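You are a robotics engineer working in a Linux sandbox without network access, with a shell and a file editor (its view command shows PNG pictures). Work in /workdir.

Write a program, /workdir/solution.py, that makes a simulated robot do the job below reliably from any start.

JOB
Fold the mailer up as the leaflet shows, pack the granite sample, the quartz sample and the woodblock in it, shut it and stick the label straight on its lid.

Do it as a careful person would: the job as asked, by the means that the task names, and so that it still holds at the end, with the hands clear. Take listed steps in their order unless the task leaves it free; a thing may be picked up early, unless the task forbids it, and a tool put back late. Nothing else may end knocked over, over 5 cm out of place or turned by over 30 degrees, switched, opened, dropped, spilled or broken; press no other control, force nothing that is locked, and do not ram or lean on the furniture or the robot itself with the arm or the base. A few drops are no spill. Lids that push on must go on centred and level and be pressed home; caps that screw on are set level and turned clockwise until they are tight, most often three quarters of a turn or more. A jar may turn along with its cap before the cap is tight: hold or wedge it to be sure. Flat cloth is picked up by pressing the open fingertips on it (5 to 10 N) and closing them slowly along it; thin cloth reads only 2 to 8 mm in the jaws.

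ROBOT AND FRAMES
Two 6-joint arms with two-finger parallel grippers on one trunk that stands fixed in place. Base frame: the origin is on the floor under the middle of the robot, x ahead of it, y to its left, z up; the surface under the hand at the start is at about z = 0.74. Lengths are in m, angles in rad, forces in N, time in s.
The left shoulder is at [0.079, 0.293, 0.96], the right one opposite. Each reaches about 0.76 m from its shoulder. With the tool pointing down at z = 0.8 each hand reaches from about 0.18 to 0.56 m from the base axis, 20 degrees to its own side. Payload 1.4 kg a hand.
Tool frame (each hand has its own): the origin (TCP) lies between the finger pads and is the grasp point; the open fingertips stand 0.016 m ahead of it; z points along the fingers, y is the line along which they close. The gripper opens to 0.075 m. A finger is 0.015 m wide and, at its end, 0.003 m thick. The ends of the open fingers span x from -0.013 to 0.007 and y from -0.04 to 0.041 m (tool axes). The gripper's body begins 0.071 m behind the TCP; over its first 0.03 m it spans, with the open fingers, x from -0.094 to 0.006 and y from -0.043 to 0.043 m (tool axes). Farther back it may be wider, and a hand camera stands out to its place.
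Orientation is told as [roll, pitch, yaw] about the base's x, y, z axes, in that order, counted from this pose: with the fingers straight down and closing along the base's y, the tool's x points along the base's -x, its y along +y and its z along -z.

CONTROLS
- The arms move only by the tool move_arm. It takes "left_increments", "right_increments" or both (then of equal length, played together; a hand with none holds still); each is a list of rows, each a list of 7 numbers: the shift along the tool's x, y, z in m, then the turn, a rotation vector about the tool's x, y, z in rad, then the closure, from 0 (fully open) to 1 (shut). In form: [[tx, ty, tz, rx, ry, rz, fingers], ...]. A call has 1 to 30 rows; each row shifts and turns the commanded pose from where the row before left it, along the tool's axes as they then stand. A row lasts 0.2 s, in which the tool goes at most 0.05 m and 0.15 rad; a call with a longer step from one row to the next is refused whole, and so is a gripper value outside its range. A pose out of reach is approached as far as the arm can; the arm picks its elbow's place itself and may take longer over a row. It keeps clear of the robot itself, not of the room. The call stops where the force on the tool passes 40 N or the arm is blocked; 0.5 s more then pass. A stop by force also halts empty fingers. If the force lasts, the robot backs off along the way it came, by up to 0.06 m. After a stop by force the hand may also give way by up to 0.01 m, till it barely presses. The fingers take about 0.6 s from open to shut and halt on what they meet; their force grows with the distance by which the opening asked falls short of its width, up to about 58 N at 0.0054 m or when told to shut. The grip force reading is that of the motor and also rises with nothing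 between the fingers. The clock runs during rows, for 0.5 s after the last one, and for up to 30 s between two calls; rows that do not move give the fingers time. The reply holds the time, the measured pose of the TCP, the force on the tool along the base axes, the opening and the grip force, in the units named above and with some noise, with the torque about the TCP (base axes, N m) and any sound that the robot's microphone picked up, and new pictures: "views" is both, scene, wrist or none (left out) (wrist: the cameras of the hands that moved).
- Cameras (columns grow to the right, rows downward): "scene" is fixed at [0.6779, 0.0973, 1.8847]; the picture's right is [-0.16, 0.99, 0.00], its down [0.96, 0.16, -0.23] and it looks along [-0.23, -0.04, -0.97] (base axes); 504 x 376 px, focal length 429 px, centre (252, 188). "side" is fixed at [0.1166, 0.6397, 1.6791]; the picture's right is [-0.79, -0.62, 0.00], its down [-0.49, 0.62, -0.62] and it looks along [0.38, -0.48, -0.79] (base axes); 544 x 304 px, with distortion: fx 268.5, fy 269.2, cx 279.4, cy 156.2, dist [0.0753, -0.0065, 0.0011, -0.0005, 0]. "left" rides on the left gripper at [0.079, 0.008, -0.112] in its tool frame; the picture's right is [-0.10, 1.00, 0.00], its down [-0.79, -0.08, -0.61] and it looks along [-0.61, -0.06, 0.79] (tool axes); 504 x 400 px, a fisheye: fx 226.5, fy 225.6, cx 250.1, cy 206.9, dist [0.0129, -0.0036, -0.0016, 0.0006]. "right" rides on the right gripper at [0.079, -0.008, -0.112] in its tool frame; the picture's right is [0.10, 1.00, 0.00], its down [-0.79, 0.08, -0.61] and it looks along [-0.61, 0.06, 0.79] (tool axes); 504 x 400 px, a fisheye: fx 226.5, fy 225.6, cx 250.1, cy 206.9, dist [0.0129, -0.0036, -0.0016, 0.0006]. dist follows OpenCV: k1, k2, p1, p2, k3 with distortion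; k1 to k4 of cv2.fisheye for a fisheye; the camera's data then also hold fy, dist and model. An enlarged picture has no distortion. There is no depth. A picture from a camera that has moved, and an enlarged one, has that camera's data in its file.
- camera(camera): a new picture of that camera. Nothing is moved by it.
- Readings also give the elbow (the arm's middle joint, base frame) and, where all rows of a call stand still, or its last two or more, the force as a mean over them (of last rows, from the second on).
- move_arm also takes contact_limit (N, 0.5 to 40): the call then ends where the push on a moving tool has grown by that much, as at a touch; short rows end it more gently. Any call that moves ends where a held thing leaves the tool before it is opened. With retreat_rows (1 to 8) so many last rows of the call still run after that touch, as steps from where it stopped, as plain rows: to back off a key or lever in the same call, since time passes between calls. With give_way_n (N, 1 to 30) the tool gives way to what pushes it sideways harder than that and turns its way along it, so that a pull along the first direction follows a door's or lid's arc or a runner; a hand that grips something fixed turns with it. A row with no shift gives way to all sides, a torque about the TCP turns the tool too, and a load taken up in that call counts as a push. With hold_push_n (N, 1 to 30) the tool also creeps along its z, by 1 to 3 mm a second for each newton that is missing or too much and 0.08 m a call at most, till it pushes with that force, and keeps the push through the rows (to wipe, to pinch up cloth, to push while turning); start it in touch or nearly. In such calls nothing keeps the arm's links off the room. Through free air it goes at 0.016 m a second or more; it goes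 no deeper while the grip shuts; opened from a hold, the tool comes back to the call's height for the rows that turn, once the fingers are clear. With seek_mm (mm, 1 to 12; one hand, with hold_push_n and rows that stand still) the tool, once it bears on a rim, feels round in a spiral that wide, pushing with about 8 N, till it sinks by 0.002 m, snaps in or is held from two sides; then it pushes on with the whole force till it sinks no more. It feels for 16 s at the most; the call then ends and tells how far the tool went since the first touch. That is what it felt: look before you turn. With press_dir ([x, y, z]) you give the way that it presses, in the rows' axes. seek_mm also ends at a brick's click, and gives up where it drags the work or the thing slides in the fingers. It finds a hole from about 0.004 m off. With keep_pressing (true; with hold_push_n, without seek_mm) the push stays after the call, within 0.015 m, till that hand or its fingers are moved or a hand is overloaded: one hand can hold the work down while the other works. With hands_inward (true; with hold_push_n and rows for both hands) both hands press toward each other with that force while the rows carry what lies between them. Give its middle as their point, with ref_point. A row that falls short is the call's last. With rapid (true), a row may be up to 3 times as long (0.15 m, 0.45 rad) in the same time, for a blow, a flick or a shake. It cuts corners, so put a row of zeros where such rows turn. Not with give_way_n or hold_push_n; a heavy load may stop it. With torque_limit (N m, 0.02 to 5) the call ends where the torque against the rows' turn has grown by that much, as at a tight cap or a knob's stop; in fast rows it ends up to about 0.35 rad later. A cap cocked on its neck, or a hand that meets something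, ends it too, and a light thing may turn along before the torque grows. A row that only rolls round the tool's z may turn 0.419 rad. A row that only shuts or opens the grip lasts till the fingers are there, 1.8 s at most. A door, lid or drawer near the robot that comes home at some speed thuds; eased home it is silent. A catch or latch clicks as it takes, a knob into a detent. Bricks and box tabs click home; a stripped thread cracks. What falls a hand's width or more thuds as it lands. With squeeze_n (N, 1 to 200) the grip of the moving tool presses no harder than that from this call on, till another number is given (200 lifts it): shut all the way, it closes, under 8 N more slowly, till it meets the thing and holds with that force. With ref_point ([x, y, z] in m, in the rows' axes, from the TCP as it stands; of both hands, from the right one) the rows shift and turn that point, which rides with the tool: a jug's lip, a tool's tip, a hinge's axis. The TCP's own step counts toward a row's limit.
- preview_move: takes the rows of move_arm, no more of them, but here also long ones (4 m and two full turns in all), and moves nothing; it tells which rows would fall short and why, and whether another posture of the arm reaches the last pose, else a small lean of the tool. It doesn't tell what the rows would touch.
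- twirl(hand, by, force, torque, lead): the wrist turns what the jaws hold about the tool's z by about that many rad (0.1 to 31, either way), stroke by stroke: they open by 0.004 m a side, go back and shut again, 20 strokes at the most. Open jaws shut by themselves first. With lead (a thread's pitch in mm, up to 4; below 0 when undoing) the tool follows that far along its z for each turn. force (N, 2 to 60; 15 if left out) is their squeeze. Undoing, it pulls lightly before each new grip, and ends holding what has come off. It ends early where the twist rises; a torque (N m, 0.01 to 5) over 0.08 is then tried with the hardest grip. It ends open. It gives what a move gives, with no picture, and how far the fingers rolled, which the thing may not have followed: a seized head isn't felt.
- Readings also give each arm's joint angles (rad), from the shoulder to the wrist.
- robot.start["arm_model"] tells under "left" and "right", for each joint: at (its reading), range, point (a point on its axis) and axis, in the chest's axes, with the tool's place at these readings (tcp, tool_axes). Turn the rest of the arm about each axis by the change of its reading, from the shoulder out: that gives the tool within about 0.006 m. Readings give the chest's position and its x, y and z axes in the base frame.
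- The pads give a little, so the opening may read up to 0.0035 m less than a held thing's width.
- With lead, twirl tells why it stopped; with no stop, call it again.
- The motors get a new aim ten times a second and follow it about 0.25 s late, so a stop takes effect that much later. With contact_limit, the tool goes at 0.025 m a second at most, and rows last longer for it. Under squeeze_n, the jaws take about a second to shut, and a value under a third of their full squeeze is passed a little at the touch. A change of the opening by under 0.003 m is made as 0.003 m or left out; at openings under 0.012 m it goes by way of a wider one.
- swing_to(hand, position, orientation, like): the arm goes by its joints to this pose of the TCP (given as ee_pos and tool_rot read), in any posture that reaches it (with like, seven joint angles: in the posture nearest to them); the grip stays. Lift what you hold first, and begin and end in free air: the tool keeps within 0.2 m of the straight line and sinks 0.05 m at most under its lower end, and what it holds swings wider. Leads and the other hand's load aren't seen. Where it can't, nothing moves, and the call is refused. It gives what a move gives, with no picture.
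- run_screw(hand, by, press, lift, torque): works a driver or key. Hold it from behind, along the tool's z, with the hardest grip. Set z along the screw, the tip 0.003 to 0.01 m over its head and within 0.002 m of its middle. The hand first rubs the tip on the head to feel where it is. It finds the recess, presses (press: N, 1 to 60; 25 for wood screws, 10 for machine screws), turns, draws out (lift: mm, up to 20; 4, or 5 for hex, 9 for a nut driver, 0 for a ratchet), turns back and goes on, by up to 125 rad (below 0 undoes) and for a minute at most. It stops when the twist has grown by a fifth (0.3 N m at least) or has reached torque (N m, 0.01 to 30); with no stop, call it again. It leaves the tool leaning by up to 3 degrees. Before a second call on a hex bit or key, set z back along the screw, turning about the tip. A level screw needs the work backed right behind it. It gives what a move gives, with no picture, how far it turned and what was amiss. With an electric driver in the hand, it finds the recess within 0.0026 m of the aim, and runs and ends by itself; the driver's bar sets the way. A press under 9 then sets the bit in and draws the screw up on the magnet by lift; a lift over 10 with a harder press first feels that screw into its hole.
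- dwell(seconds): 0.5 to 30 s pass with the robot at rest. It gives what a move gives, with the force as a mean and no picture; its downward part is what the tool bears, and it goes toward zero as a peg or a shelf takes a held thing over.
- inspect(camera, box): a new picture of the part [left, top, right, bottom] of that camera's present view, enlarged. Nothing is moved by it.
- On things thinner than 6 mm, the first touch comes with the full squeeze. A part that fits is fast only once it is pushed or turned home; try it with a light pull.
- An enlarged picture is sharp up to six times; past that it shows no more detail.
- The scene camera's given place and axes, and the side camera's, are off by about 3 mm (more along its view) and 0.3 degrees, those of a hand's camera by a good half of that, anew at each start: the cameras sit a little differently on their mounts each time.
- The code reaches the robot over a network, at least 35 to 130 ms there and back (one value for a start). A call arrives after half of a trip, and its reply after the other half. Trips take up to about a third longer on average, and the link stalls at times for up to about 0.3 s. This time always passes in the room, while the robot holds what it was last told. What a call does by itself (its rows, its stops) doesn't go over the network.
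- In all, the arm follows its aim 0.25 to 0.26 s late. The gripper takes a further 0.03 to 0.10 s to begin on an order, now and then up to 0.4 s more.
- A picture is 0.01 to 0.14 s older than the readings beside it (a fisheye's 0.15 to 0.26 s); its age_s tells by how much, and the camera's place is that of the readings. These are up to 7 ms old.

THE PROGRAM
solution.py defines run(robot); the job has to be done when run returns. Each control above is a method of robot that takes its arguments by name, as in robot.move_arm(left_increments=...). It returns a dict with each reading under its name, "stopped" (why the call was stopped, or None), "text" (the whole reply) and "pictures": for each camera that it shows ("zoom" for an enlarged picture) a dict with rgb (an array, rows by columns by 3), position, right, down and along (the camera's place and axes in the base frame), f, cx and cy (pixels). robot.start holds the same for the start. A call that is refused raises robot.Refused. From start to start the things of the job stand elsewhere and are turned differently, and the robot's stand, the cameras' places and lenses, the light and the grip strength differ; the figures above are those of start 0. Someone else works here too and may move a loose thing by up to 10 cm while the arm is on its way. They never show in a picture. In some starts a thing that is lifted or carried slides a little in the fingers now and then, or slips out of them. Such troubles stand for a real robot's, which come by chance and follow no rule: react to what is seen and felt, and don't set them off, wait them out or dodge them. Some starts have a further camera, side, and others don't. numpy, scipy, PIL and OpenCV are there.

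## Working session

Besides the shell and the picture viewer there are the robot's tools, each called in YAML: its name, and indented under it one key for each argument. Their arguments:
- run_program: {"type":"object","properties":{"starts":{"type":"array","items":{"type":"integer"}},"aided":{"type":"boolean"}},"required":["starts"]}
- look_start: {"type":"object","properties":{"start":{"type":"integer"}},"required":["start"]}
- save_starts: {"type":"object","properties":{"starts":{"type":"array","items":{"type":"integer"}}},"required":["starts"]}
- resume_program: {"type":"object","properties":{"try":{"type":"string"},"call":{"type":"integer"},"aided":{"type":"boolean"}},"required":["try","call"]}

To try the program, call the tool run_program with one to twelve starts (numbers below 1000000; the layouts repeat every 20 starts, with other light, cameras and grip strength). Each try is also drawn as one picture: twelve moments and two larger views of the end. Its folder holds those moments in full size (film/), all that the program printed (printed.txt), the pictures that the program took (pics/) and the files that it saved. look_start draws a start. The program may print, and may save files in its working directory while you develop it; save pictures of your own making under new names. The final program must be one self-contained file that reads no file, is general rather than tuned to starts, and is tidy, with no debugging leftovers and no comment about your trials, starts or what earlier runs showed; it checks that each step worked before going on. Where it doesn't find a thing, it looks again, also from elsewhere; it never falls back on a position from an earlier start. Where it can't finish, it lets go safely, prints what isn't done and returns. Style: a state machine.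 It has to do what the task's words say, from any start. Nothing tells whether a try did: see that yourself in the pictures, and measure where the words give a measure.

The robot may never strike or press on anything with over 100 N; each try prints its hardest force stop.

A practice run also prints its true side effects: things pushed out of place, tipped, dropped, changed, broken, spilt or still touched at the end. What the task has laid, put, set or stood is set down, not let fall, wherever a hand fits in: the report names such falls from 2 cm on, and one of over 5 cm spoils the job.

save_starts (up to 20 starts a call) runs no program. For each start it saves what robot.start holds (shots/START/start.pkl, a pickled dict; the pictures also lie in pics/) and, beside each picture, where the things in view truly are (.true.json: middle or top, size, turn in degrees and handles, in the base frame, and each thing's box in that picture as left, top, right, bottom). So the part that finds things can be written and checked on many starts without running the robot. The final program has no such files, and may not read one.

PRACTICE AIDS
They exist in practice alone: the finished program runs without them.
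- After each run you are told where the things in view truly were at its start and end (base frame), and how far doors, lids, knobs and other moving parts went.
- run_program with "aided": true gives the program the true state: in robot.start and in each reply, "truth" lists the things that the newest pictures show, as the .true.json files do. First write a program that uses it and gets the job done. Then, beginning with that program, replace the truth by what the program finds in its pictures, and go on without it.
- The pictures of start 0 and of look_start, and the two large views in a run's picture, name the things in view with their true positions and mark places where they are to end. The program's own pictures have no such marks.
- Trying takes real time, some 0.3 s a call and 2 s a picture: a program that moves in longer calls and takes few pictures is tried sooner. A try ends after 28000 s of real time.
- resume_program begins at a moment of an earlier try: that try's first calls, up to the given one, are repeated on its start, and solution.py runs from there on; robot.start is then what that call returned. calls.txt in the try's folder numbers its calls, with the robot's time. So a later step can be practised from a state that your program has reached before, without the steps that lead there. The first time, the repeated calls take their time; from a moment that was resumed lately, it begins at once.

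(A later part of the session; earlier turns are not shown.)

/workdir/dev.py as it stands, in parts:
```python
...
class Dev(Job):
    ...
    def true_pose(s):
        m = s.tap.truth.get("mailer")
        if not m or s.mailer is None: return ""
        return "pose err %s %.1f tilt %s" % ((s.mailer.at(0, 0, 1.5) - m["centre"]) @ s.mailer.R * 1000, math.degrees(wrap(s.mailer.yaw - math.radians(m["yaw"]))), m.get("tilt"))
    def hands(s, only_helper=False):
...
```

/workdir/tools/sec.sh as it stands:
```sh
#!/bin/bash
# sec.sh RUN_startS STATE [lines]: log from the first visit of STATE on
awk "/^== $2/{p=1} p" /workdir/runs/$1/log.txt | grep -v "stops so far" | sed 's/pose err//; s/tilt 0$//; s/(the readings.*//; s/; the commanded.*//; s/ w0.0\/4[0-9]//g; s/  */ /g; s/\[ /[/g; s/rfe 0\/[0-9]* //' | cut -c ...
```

```bash
cd /workdir && grep -h -A1 "^rolled" runs/062*/log.txt | grep -v "^--" | sed 's/pose err//; s/tilt 0$//' | cut -c1-230 | head -60
```

```text
rolled #347 t592 l [ 98 -12  22] d[-7  1  0] F[ 3 -3  2] w21.1/3 r [-105   17   42] d[ 3 -2  0] F[  1   3 -13] w1.9/58 | lfe=89 lbe=90 lo=89 lt=85 li=82 rfe=80 rbe=89 ro=36 rt=29 ri=1 |  [-3.2  2.8 -1.9] 0.3 tilt 1
   TEXT #348 heard: click, click
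rolled #373 t632 r [ 98 -12  22] d[-5 -1 -2] F[1 0 2] w21.8/1 l [-68 -62  49] d[-4 -1 -4] F[  1   1 -10] w2.6/58 | fron=90 lfe=90 lo=90 lt=81 li=98 rfe=90 rbe=90 ro=89 rt=82 ri=86 |  [ 3.8  6.2 -2.4] 0.8 
   TEXT #374 heard: click, click
rolled #289 t495 l [ 98 -12  22] d[-6  2 -2] F[ 1 -1  2] w23.1/6 r [-105   16   41] d[ 0 -3  1] F[  2   2 -14] w2.1/53 | lfe=89 lbe=90 lo=89 lt=89 li=76 rfe=85 rbe=88 ro=39 rt=30 ri=1 |  [-1.8  0.9 -2.6] -0.3 tilt 1
   TEXT #290 heard: click, click
rolled #311 t530 r [ 98 -12  22] d[-4 -2 -4] F[2 0 4] w20.4/3 l [-65 -61  48] d[ 1 -1 -3] F[  0   1 -10] w2.7/52 | fron=90 lfe=90 lo=90 lt=80 li=99 rfe=90 rbe=90 ro=89 rt=81 ri=87 |  [ 1.6 -0.2 -1.3] 0.3 
pinched #313 t533 r [ 99 -12  11] d[-2 -2  9] F[ -1   2 -21] w8.7/31 l [-65 -61  48] d[ 0  0 -3] F[  1   0 -11] w2.7/53 | fron=90 lfe=90 lo=90 lt=80 li=99 rfe=90 rbe=90 ro=90 rt=71 ri=109 |  [ 2.5 -0.1 -0.3] -0.7 
rolled #228 t400 l [ 98 -12  22] d[-4  1  1] F[1 0 2] w21.4/6 r [-103   18   42] d[-1  0  2] F[  2   2 -14] w2.6/20 | lfe=89 lbe=90 lo=89 lt=87 li=78 rfe=82 rbe=89 ro=39 rt=31 ri=1 |  [-3.6  2.5 -1.7] 0.8 tilt 1
   TEXT #229 stopped in row 9 (left hand): the held thing left the tool; the commanded pose is now the measured one
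rolled #254 t447 l [ 98 -12  22] d[ 1 -3 -1] F[ 2 -2  1] w23.4/0 r [-103   18   42] d[2 0 0] F[-1 -1 -9] w2.4/19 | lfe=89 lbe=90 lo=89 lt=68 li=100 rfe=82 rbe=87 ro=38 rt=31 ri=1 |  [-0.7 -0.6 -0.7] 0.8 tilt 1
pinched #256 t450 l [ 99 -12  11] d[-2 -2  7] F[ -1   2 -22] w8.6/34 r [-103   18   42] d[2 0 1] F[ -1  -2 -10] w2.4/20 | lfe=90 lbe=90 lo=90 lt=69 li=111 rfe=82 rbe=87 ro=38 rt=31 ri=1 |  [-1.7  0.4  0.3] 0.8 
rolled #271 t477 l [ 98 -12  22] d[ 1 -3 -1] F[1 0 0] w21.8/1 r [-103   18   42] d[2 0 0] F[ -1  -1 -10] w2.4/20 | lfe=89 lbe=90 lo=89 lt=68 li=100 rfe=82 rbe=86 ro=33 rt=31 ri=1 |  [ 0.3 -0.7 -0.7] 1.8 
pinched #273 t480 l [ 99 -12  11] d[ 1 -3  0] F[  0   0 -15] w9.1/10 r [-103   18   42] d[2 0 0] F[-1 -2 -9] w2.4/20 | lfe=90 lbe=90 lo=90 lt=80 li=101 rfe=82 rbe=87 ro=33 rt=31 ri=1 |  [-0.7  0.4  0.3] 0.8 
rolled #296 t522 r [ 98 -12  22] d[-4 -1  1] F[ 1 -1  1] w22.6/1 l [-63 -62  48] d[-1  0 -2] F[  0   0 -10] w2.6/56 | fron=90 lfe=90 lo=90 lt=79 li=100 rfe=90 rbe=90 ro=89 rt=80 ri=87 |  [ 1.2  3.9 -1.3] -0.4 
pinched #298 t525 r [ 99 -12  11] d[-3  0 13] F[  0   3 -22] w8.6/33 l [-63 -62  48] d[-1  0 -2] F[-1  0 -9] w2.6/56 | fron=90 lfe=90 lo=90 lt=79 li=100 rfe=90 rbe=90 ro=90 rt=72 ri=108 |  [ 1.2  3.9 -0.3] -0.4 
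rolled #317 t561 r [ 98 -12  22] d[-4  0  1] F[0 1 1] w23.0/0 l [-63 -62  48] d[ 0  0 -2] F[ -1   0 -10] w2.6/56 | fron=90 lfe=90 lo=90 lt=79 li=100 rfe=90 rbe=90 ro=89 rt=70 ri=96 |  [ 1.2  3.9 -1.3] -0.4 
   TEXT #318 heard: click, click
rolled #301 t547 l [ 98 -12  22] d[-5  1  0] F[1 1 2] w20.6/3 r [-103   13   41] d[ 1 -1  1] F[  1   0 -15] w1.9/51 | lfe=89 lbe=90 lo=89 lt=82 li=85 rfe=81 rbe=88 ro=37 rt=29 ri=1 |  [-2.1  3.  -2.6] 0.4 tilt 1
pinched #303 t550 l [ 99 -12  11] d[-3  1  7] F[  0   2 -20] w8.6/33 r [-103   13   41] d[ 1 -1  1] F[ -1  -2 -11] w1.9/51 | lfe=90 lbe=90 lo=90 lt=70 li=110 rfe=81 rbe=89 ro=37 rt=29 ri=1 |  [-3.1  4.  -0.6] -0.6 
rolled #323 t590 l [ 98 -12  22] d[31  5  2] F[ 1 -2  4] w31.0/47 r [-103   13   41] d[-3 -3  0] F[  0   2 -13] w2.2/51 | lfe=58 lbe=86 lo=0 lt=155 li=-32 rfe=80 rbe=87 ro=29 rt=29 |  [-6.7 -4.7 -1.6] 3.4 
pinched #325 t593 l [ 99 -12  11] d[28  9 13] F[  4   1 -23] w30.7/46 r [-103   13   41] d[-3 -3  0] F[  0   3 -14] w2.2/51 | lfe=58 lbe=86 lo=0 lt=155 li=-33 rfe=80 rbe=87 ro=28 rt=29 |  [-5.7 -3.8 -0.6] 4.4 
rolled #338 t621 l [ 98 -12  22] d[43 -9 -6] F[-7 -1 -1] w21.6/4 r [-103   13   41] d[-6 -2  0] F[  2   1 -14] w1.9/51 | lfe=29 lbe=86 lo=5 lt=116 li=-12 rfe=81 rbe=89 ro=31 rt=29 |  [-10.2   2.6  -0.6] 0.4 
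pinched #340 t624 l [ 99 -12  11] d[ 50 -11  -3] F[ -5   0 -20] w10.1/5 r [-103   13   41] d[-8 -2  0] F[  1  -1 -12] w1.9/51 | lfe=18 lbe=86 lo=-0 lt=114 li=-11 rfe=82 rbe=90 ro=31 rt=29 |  [-12.2   2.7  -0.6] -0.6 
rolled #353 t652 l [ 98 -12  22] d[21 -8  1] F[ 1  4 -8] w33.8/47 r [-103   13   41] d[-8 -2  0] F[  1   0 -12] w2.2/51 | lfe=66 lbe=86 lo=-5 lt=164 li=-34 rfe=81 rbe=90 ro=31 rt=28 |  [-12.2   2.7  -3.6] -0.6 tilt 1
pinched #355 t656 l [ 99 -12  11] d[18 -8 10] F[  4   5 -30] w33.1/43 r [-103   13   41] d[-8 -2 -1] F[  1   1 -12] w2.2/52 | lfe=66 lbe=86 lo=-5 lt=165 li=-35 rfe=81 rbe=90 ro=31 rt=28 |  [-12.2   2.7  -2.6] -0.6 tilt 1
rolled #407 t747 l [ 98 -12  22] d[ 39 -13  -8] F[-6  1 -1] w22.6/3 r [-100   12   41] d[-8  3 -2] F[  2   0 -10] w1.9/51 | lfe=44 lbe=86 lo=4 lt=114 li=-2 rfe=76 rbe=93 ro=32 rt=28 |  [-13.1   5.5   0.1] -3.9 
   TEXT #408 stopped in row 4 (left hand): the held thing left the tool; the commanded pose is now the measured one
rolled #425 t780 l [ 98 -12  22] d[31 -9 -6] F[-5  0  0] w21.1/2 r [-100   12   41] d[-14   4  -2] F[  2  -2 -11] w2.2/51 | lfe=47 lbe=86 lo=5 lt=114 li=-4 rfe=76 rbe=96 ro=32 rt=28 |  [-21.    7.    0.1] -5.9 
   TEXT #426 stopped in row 4 (left hand): the held thing left the tool; the commanded pose is now the measured one
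rolled #442 t813 l [ 98 -12  22] d[29 -8 -6] F[-5  1  0] w23.0/3 r [-100   12   41] d[-23   4  -2] F[  5  -2 -12] w2.4/51 | lfe=36 lbe=88 lo=5 lt=110 li=-3 rfe=76 rbe=93 ro=32 rt=28 |  [-24.5  -0.9   0.1] -0.9 
pinched #444 t816 l [ 99 -12  11] d[ 38 -13  -4] F[ -4   0 -20] w8.9/5 r [-100   12   41] d[-23   4  -3] F[  4  -2 -10] w2.4/51 | lfe=23 lbe=88 lo=-0 lt=110 li=-6 rfe=76 rbe=93 ro=32 rt=28 |  [-24.4   1.1   0.1] -1.9 
rolled #456 t842 l [ 98 -12  22] d[30 -9 -4] F[-5  1 -2] w22.3/2 r [-100   12   41] d[-22   3  -3] F[  3  -1 -11] w2.4/51 | lfe=40 lbe=88 lo=9 lt=98 li=6 rfe=76 rbe=93 ro=32 rt=28 |  [-24.4   1.1   0.1] -1.9 
   TEXT #457 stopped in row 3 (left hand): the held thing left the tool; the commanded pose is now the measured one
rolled #543 t994 l [ 98 -12  22] d[ 36 -13  -7] F[-5  1 -1] w22.3/2 r [-105    9   41] d[-8 -5 -8] F[ 1 -1 -7] w1.9/51 | lfe=38 lbe=86 lo=7 lt=105 li=-2 rfe=64 rbe=93 ro=31 rt=28 |  [-18.3   1.8   0.8] -1.9 
pinched #545 t997 l [ 99 -12  11] d[ 38 -18  -6] F[ -3   2 -18] w8.9/2 r [-105    9   41] d[-12  -5  -8] F[ 2  0 -8] w1.9/51 | lfe=30 lbe=86 lo=-0 lt=107 li=-4 rfe=64 rbe=97 ro=31 rt=28 |  [-25.2   3.5   0.8] -2.9 
rolled #557 t1023 l [ 98 -12  22] d[ 26 -10  -7] F[-3  1 -1] w22.1/1 r [-105    9   41] d[-16  -6 -10] F[ 2  0 -7] w2.2/50 | lfe=41 lbe=86 lo=8 lt=94 li=6 rfe=64 rbe=98 ro=32 rt=28 |  [-30.2   3.    0.8] -2.9 
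pinched #559 t1026 l [ 99 -12  11] d[ 28 -17  -6] F[ -3   1 -15] w8.4/0 r [-105    9   41] d[-17  -6 -10] F[ 2 -1 -6] w2.2/51 | lfe=36 lbe=86 lo=-0 lt=98 li=2 rfe=64 rbe=102 ro=32 rt=28 |  [-35.1   4.6   0.8] -3.9 
rolled #571 t1052 l [ 98 -12  22] d[20 -9 -6] F[-3  1 -1] w22.8/1 r [-105    9   41] d[-17  -6 -11] F[ 2 -1 -6] w2.2/51 | lfe=42 lbe=86 lo=12 lt=91 li=6 rfe=64 rbe=103 ro=32 rt=28 |  [-36.    5.7   0.8] -3.9 
pinched #573 t1055 l [ 99 -12  11] d[ 23 -13  -6] F[ -2   1 -14] w7.7/1 r [-105    9   41] d[-18  -6 -11] F[ 2 -1 -7] w2.4/51 | lfe=42 lbe=86 lo=-0 lt=97 li=-0 rfe=64 rbe=107 ro=32 rt=28 |  [-40.9   7.2   0.8] -4.9 
rolled #586 t1083 l [ 98 -12  22] d[14 -4 -2] F[-1  0  0] w22.8/1 r [-105    9   41] d[-17  -7 -11] F[ 2  0 -8] w2.4/51 | lfe=53 lbe=88 lo=15 lt=88 li=-4 rfe=64 rbe=108 ro=32 rt=28 |  [-40.9   7.2   0.8] -4.9 
pinched #588 t1086 l [ 99 -12  11] d[ 23 -12  -5] F[ -2   0 -14] w7.4/0 r [-105    9   41] d[-17  -7 -11] F[ 2 -1 -8] w2.4/51 | lfe=53 lbe=88 lo=-0 lt=95 li=2 rfe=64 rbe=109 ro=32 rt=28 |  [-41.7   8.3   0.8] -5.9 
rolled #369 t648 l [ 98 -12  22] d[ 1 -3 -1] F[0 0 2] w20.3/5 r [-102   14   42] d[ 0 -1 -1] F[  0  -1 -11] w1.9/55 | lfe=89 lbe=90 lo=89 lt=81 li=87 rfe=84 rbe=87 ro=31 rt=32 ri=2 |  [ 1.7  1.2 -1.9] 1.4 tilt 1
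pinched #371 t651 l [ 99 -12  11] d[ 3 -5 -3] F[  0  -1 -11] w9.2/10 r [-102   14   42] d[ 1 -1 -1] F[ -1  -1 -11] w1.9/56 | lfe=90 lbe=90 lo=90 lt=70 li=110 rfe=84 rbe=87 ro=31 rt=32 ri=2 |  [-0.3  2.2  0.1] 0.4 
rolled #386 t680 l [ 98 -12  22] d[ 0  0 -2] F[0 0 1] w22.1/0 r [-102   14   42] d[-1 -1  0] F[ -1  -1 -12] w1.9/56 | lfe=90 lbe=90 lo=89 lt=73 li=99 rfe=84 rbe=88 ro=31 rt=32 ri=2 |  [-3.3  3.2 -0.9] 0.4 
pinched #388 t683 l [ 99 -12  11] d[-1  0 -4] F[  1  -1 -13] w9.2/7 r [-102   14   42] d[-2 -1 -1] F[  0  -2 -10] w1.9/56 | lfe=90 lbe=90 lo=90 lt=69 li=111 rfe=84 rbe=88 ro=31 rt=32 ri=2 |  [-3.3  3.2  0.1] 0.4 
rolled #403 t710 l [ 98 -12  22] d[-3  0 -1] F[2 0 0] w21.5/0 r [-102   14   42] d[-4 -1 -2] F[  0   0 -11] w1.9/56 | lfe=89 lbe=90 lo=89 lt=72 li=100 rfe=84 rbe=89 ro=31 rt=32 ri=2 |  [-6.4  5.1  0.1] -0.6 
pinched #405 t713 l [ 99 -12  11] d[-4  3 10] F[  0   3 -23] w8.7/33 r [-102   14   42] d[-4 -1 -2] F[ 0 -2 -9] w1.9/56 | lfe=90 lbe=90 lo=90 lt=70 li=110 rfe=84 rbe=89 ro=31 rt=32 ri=2 |  [-5.3  4.2  0.1] -0.6 
rolled #418 t737 l [ 98 -12  22] d[-1 -1  0] F[0 0 1] w21.7/1 r [-102   14   42] d[-3 -2 -1] F[  0  -1 -11] w1.9/56 | lfe=90 lbe=90 lo=90 lt=69 li=104 rfe=84 rbe=90 ro=31 rt=32 ri=2 |  [-6.4  5.1  0.1] -0.6 
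pinched #420 t740 l [ 99 -12  11] d[-4  1  0] F[  1   0 -13] w9.2/10 r [-102   14   42] d[-3 -2 -1] F[  0  -1 -11] w1.9/56 | lfe=90 lbe=90 lo=90 lt=70 li=110 rfe=84 rbe=90 ro=31 rt=32 ri=2 |  [-6.4  5.1  0.1] -0.6 
rolled #462 t810 l [ 98 -12  22] d[-4 -1  1] F[0 0 0] w22.3/0 r [-105   15   41] d[-1  0 -4] F[-1 -1 -9] w2.2/29 | lfe=89 lbe=90 lo=89 lt=72 li=96 rfe=83 rbe=88 ro=31 rt=32 ri=2 |  [-4.1  3.7 -0.2] -0.1 
pinched #464 t814 l [ 99 -12  11] d[-3  2 12] F[ -1   4 -25] w8.5/34 r [-105   15   41] d[-2  0 -4] F[ 0 -2 -8] w2.2/29 | lfe=90 lbe=90 lo=90 lt=69 li=111 rfe=83 rbe=88 ro=31 rt=32 ri=2 |  [-5.1  3.7  0.8] -0.1 
rolled #483 t849 l [ 98 -12  22] d[25 -3  4] F[ 1  2 -5] w29.1/46 r [-105   15   41] d[-5  0 -5] F[  2   1 -11] w2.5/30 | lfe=66 lbe=85 lo=-6 lt=164 li=-32 rfe=83 rbe=88 ro=31 rt=32 ri=2 |  [-7.1  1.7 -2.2] 0.9 tilt 1
pinched #485 t852 l [ 99 -12  11] d[23 -1 14] F[  3   5 -30] w29.0/45 r [-105   15   41] d[-5  0 -4] F[  1   0 -10] w2.4/29 | lfe=67 lbe=85 lo=-6 lt=165 li=-33 rfe=82 rbe=87 ro=31 rt=32 ri=2 |  [-6.1  1.7 -2.2] 0.9 tilt 1
rolled #498 t878 l [ 98 -12  22] d[0 1 0] F[-1  0  0] w22.3/0 r [-105   15   41] d[-3  0 -4] F[  0  -1 -10] w2.2/29 | lfe=84 lbe=85 lo=7 lt=91 li=2 rfe=82 rbe=87 ro=31 rt=32 ri=2 |  [-6.1  1.7  0.8] 0.9 
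pinched #500 t881 l [ 99 -12  11] d[ -2 -10  -5] F[  1   0 -15] w8.3/0 r [-105   15   41] d[-2  0 -4] F[ 0 -2 -8] w2.2/29 | lfe=88 lbe=85 lo=4 lt=91 li=2 rfe=82 rbe=87 ro=29 rt=32 ri=2 |  [-4.1  0.7  0.8] 1.9 
rolled #515 t911 l [ 98 -12  22] d[ 39 -12  -5] F[-7  1 -2] w22.6/3 r [-105   15   41] d[-11  -1  -5] F[  2   0 -12] w2.4/29 | lfe=33 lbe=85 lo=7 lt=113 li=-8 rfe=83 rbe=88 ro=30 rt=32 ri=2 |  [-13.1   2.7   0.8] -0.1 
pinched #517 t914 l [ 99 -12  11] d[ 46 -17  -4] F[ -6   0 -18] w8.4/6 r [-105   15   41] d[-12   0  -4] F[  2  -1 -11] w2.5/30 | lfe=21 lbe=85 lo=-0 lt=131 li=-29 rfe=85 rbe=90 ro=30 rt=32 ri=2 |  [-17.1   4.7   0.8] -1.1 
rolled #564 t996 l [ 98 -12  22] d[1 0 1] F[0 0 1] w22.9/0 r [-99  12  41] d[-2  2 -4] F[-1 -2 -9] w1.9/57 | lfe=44 lbe=85 lo=12 lt=86 li=3 rfe=84 rbe=86 ro=30 rt=32 ri=2 |  [1.7 2.  1. ] 0.3 
pinched #566 t999 l [ 99 -12  11] d[  7 -15  -7] F[  0   1 -14] w7.9/0 r [-99  12  41] d[-2  2 -5] F[-1 -3 -7] w1.9/56 | lfe=26 lbe=85 lo=0 lt=86 li=3 rfe=84 rbe=86 ro=30 rt=32 ri=2 |  [1.7 2.  2. ] 0.3 
```

```bash
cd /workdir && for d in runs/062*; do if grep -q "^== shut" $d/log.txt; then echo "-- $d"; tools/sec.sh $(basename $d) shut 17 170 | sed 's/ | *\[.*//; s/lfe.*lid/lid/; s/ l[wobtif]e*=[0-9]*//g; s/ r[wobtif]e*=[0-9]*//g; s/fron=90//; s/back=90//'; fi; done
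```

```text
-- runs/062_start80
== shut #486 t873
 look #488 right n=242 lid -4/-1 tuck 60/57 lt 90/81 li 90/98 rt 90/80 [0.8 6.4 0.8] 0.8 
over #490 t879 r [40 28 232] d[-1 -1 -1] F[-1 2 1] w68.1/0 | lid=-1 tuck=57
pushed 110 #494 t883 r [40 20 166] d[-2 -3 4] F[-1 2 -3] w62.2/1 | back=91 lid=4 tuck=109
pushed 3 1.6 #497 t885 r [40 9 165] d[-1 -5 -2] F[-1 -1 -2] w46.2/2 | lid=6 tuck=111
pushed 17 1.8 #499 t886 r [40 -11 152] d[-1 1 3] F[-1 0 -4] w45.9/1 | lid=14 tuck=111
pushed 26 2.4 #501 t888 r [40 -23 140] d[-2 4 6] F[0 -1 -3] w45.9/2 | lid=20 tuck=113
pushed 35 3.1 #503 t889 r [40 -34 127] d[-2 4 8] F[0 -1 -4] w46.2/2 | lid=28 tuck=114
pushed 44 4.3 #506 t891 r [40 -40 111] d[-2 -5 1] F[1 1 -4] w46.2/3 |  lid=45 tuck=111
pushed 52 3.9 #508 t892 r [40 -43 98] d[0 -10 -3] F[0 2 -4] w46.2/2 |  lid=58 tuck=107
pushed 59 3.0 #510 t894 r [40 -46 88] d[0 -9 -3] F[0 2 -4] w46.2/2 |  lid=63 tuck=107
pushed 65 2.6 #513 t895 r [40 -48 80] d[0 -1 0] F[0 2 -3] w46.2/2 |  back=91 lid=67 tuck=105
 TEXT #514 stopped in row 4 (right hand): the held thing left the tool
pushed 70 2.6 #517 t900 r [40 -51 73] d[-1 5 2] F[1 1 -2] w45.9/1 |  back=91 lid=71 tuck=103
opened #521 t902 r [40 -32 83] d[3 0 -4] F[1 -1 -2] w48.8/1 |  lid=84 tuck=95
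pressed #524 t905 r [40 -36 68] d[1 2 1] F[-1 1 -12] w48.8/0 | fron=89 lid=91 tuck=88
 look #527 right n=221 lid 93/? lt 90/81 li 90/98 rt 90/80 ri 90/99 [-2.7 5.4 1.1] 0.0 
-- runs/062_start81
== shut #453 t827
 look #455 right n=186 lid -3/-4 tuck 60/58 lt 90/80 li 90/99 rt 90/81 [2. 1.4 0.3] -0.4 
over #457 t833 r [40 25 231] d[0 1 0] F[0 0 0] w68.1/0 | lid=-4 tuck=58
pushed 55 #461 t837 r [40 15 165] d[5 6 -12] F[-1 1 0] w62.1/1 | back=89 lid=-4 tuck=58
pushed 5 1.6 #464 t840 r [40 7 164] d[9 3 -12] F[0 -1 -1] w46.5/2 | lid=-3 tuck=53
pushed 17 2.7 #466 t842 r [40 -11 152] d[8 8 -5] F[0 -2 -2] w46.5/2 | lid=4 tuck=53
 TEXT #467 stopped in row 4 (right hand): the held thing left the tool
pushed 26 3.9 #470 t846 r [40 -23 140] d[9 -3 -6] F[-2 -1 -3] w46.5/3 | back=91 lid=8 tuck=51
 TEXT #472 stopped in row 4 (right hand): the held thing left the tool
pushed 35 4.0 #475 t850 r [40 -34 127] d[9 -6 -8] F[-1 -2 -3] w46.2/2 | back=91 lid=11 tuck=52
pushed 44 3.8 #479 t852 r [40 -40 111] d[6 -2 -1] F[-1 -2 -4] w46.5/3 | back=91 lid=16 tuck=56
pushed 52 3.7 #481 t854 r [40 -43 98] d[1 1 8] F[-3 2 -10] w47.7/9 | back=91 lid=19 tuck=60
pushed 59 4.2 #483 t855 r [40 -46 88] d[-2 3 14] F[-3 2 -11] w48.0/11 | back=91 lid=23 tuck=62
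pushed 65 5.2 #486 t857 r [40 -48 80] d[-6 6 21] F[-6 3 -14] w48.0/12 | back=91 lid=25 tuck=63
pushed 70 6.1 #488 t858 r [40 -51 73] d[-10 8 27] F[-5 5 -15] w48.0/11 | back=91 lid=26 tuck=63
TROUBLE the tuck flap has come down on the front wall
failed #491 t862 r [40 -31 240] d[0 -4 -2] F[0 1 0] w72.0/0 |  lid=8 tuck=49
-- runs/062_start83
== shut #428 t800
 look #430 right n=229 lid -3/-3 tuck 60/56 lt 90/79 li 90/100 lw 95/90 rt 90/81 [-1. 1.4 1.1] 0.7 
over #432 t807 r [40 26 231] d[0 2 0] F[0 1 0] w68.0/0 | lid=-3 tuck=56
pushed 114 #436 t811 r [40 15 165] d[-2 2 4] F[0 1 -4] w62.2/1 | back=91 lid=4 tuck=110
pushed 4 1.6 #439 t815 r [40 8 165] d[-1 -3 -2] F[0 0 -2] w46.6/2 |  lid=6 tuck=111
pushed 17 2.0 #441 t817 r [40 -11 152] d[-2 2 2] F[0 -1 -3] w46.6/1 | lid=14 tuck=111
pushed 26 2.6 #443 t818 r [40 -23 140] d[-3 4 5] F[-1 0 -5] w46.4/1 | lid=20 tuck=112
pushed 35 3.4 #445 t820 r [40 -34 127] d[-3 3 6] F[1 0 -4] w46.1/2 | fron=89 lid=30 tuck=113
pushed 44 4.3 #448 t822 r [40 -40 111] d[-3 -3 2] F[1 0 -4] w46.2/3 | fron=89 lid=45 tuck=110
pushed 52 4.1 #450 t823 r [40 -43 98] d[-1 -9 -3] F[0 1 -4] w46.2/2 | fron=89 lid=58 tuck=104
 TEXT #451 stopped in row 4 (right hand): the held thing left the tool
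pushed 59 3.3 #454 t828 r [40 -46 88] d[-2 -2 1] F[0 1 -4] w46.2/3 |  lid=60 tuck=102
pushed 65 3.3 #458 t830 r [40 -48 80] d[-4 7 9] F[-3 3 -8] w46.1/2 |  lid=60 tuck=103
pushed 70 4.3 #460 t831 r [40 -51 73] d[-8 10 15] F[-2 5 -9] w46.2/3 | fron=91 back=91 lid=61 tuck=104
TROUBLE the tuck flap has come down on the front wall
failed #463 t835 r [40 -31 240] d[1 1 -1] F[0 1 2] w71.5/0 | lid=29 tuck=61
 look #470 None n=355 lt 90/78 li 90/101 lw 95/90 [0.1 1. 1.4] -0.3 
-- runs/062_start87
== shut #443 t822
 look #445 right n=216 lid -3/-3 tuck 60/58 lt 90/81 li 90/98 rt 90/84 [-0.9 3.6 1.4] 0.8 
over #447 t829 r [40 25 231] d[-1 -1 1] F[0 1 0] w67.8/0 | lid=-3 tuck=58
pushed 116 #451 t833 r [40 17 165] d[-1 -2 1] F[0 1 -2] w61.8/1 |  lid=-1 tuck=111
pushed 5 1.6 #454 t837 r [40 7 164] d[0 -2 -2] F[0 0 -2] w46.7/2 | lid=5 tuck=111
pushed 17 2.0 #456 t838 r [40 -11 152] d[0 3 3] F[0 -1 -3] w46.7/1 | lid=12 tuck=112
pushed 26 2.7 #458 t840 r [40 -23 140] d[-1 4 6] F[0 0 -4] w46.7/1 | lid=19 tuck=112
pushed 35 3.5 #460 t842 r [40 -34 127] d[-2 0 3] F[0 0 -4] w44.3/2 |  lid=32 tuck=113
pushed 44 4.1 #463 t844 r [40 -40 111] d[-1 -6 1] F[-1 1 -5] w44.3/3 |  lid=46 tuck=110
pushed 52 3.7 #465 t845 r [40 -43 98] d[0 -9 -2] F[-1 2 -3] w44.3/3 |  lid=56 tuck=108
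pushed 59 2.9 #467 t847 r [40 -46 88] d[0 -5 -1] F[0 2 -2] w44.3/2 |  lid=61 tuck=108
pushed 65 2.6 #470 t849 r [40 -48 80] d[-1 2 2] F[0 1 -3] w44.3/3 |  back=91 lid=65 tuck=105
pushed 70 2.8 #472 t851 r [40 -51 73] d[1 4 1] F[-1 1 -2] w45.4/1 |  back=91 lid=70 tuck=103
opened #475 t853 r [40 -32 83] d[1 4 -1] F[0 -2 -1] w48.3/0 |  lid=80 tuck=98
pressed #478 t855 r [40 -36 68] d[1 4 0] F[-1 0 -10] w48.3/1 | fron=89 back=91 lid=91 tuck=88
 look #481 right n=166 lid 92/? lt 90/81 li 90/98 rt 90/84 ri 90/96 [-1.5 2.7 0.8] 0.2 
shut #482 t859 r [132 -42 131] d[2 -4 0] F[0 0 0] w48.3/0 |
-- runs/062_start89
== shut #477 t861
 look #479 right n=224 lid -4/-1 tuck 60/55 lt 90/81 li 90/98 lw 95/98 rt 90/81 [-0. 4.8 1.1] -0.8 
over #481 t867 r [40 28 232] d[-1 -2 2] F[0 0 0] w67.5/0 | lid=-1 tuck=55
pushed 108 #485 t872 r [40 21 166] d[0 -2 6] F[-1 2 -4] w61.7/1 | back=91 lid=4 tuck=108
pushed 4 1.6 #488 t875 r [40 9 165] d[-1 -7 0] F[0 -1 -1] w46.2/1 | lid=7 tuck=106
pushed 17 1.6 #490 t877 r [40 -11 152] d[-2 2 5] F[1 -1 -3] w46.0/0 | lid=13 tuck=110
pushed 26 2.2 #492 t878 r [40 -23 140] d[-1 5 7] F[0 0 -4] w46.0/0 | lid=18 tuck=112
pushed 35 3.1 #494 t880 r [40 -34 127] d[-1 5 7] F[-1 0 -4] w46.5/3 | lid=27 tuck=114
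pushed 44 4.2 #497 t881 r [40 -40 111] d[-1 -7 1] F[0 1 -4] w46.5/3 |  lid=45 tuck=108
pushed 52 3.7 #499 t882 r [40 -43 98] d[0 -9 -1] F[-1 2 -5] w46.5/2 |  lid=55 tuck=107
pushed 59 2.9 #501 t884 r [40 -46 88] d[0 -7 1] F[-1 2 -4] w46.2/2 |  lid=60 tuck=107
pushed 65 2.6 #504 t885 r [40 -48 80] d[-1 0 2] F[-1 3 -4] w46.5/2 |  lid=64 tuck=105
pushed 70 2.7 #506 t887 r [40 -51 73] d[-1 3 5] F[-1 3 -4] w46.2/1 |  back=91 lid=67 tuck=104
 TEXT #508 stopped in row 3 (right hand): the held thing left the tool
opened #511 t891 r [40 -32 83] d[4 -5 -6] F[1 -1 -2] w49.3/1 | fron=89 lid=84 tuck=95
pressed #515 t894 r [40 -36 68] d[5 -2 0] F[-1 1 -13] w49.0/0 | fron=89 lid=91 tuck=88
 look #518 right n=205 lid 92/? lt 90/81 li 90/98 rt 90/81 ri 90/99 [-0.5 3.1 0.7] 0.2 
```

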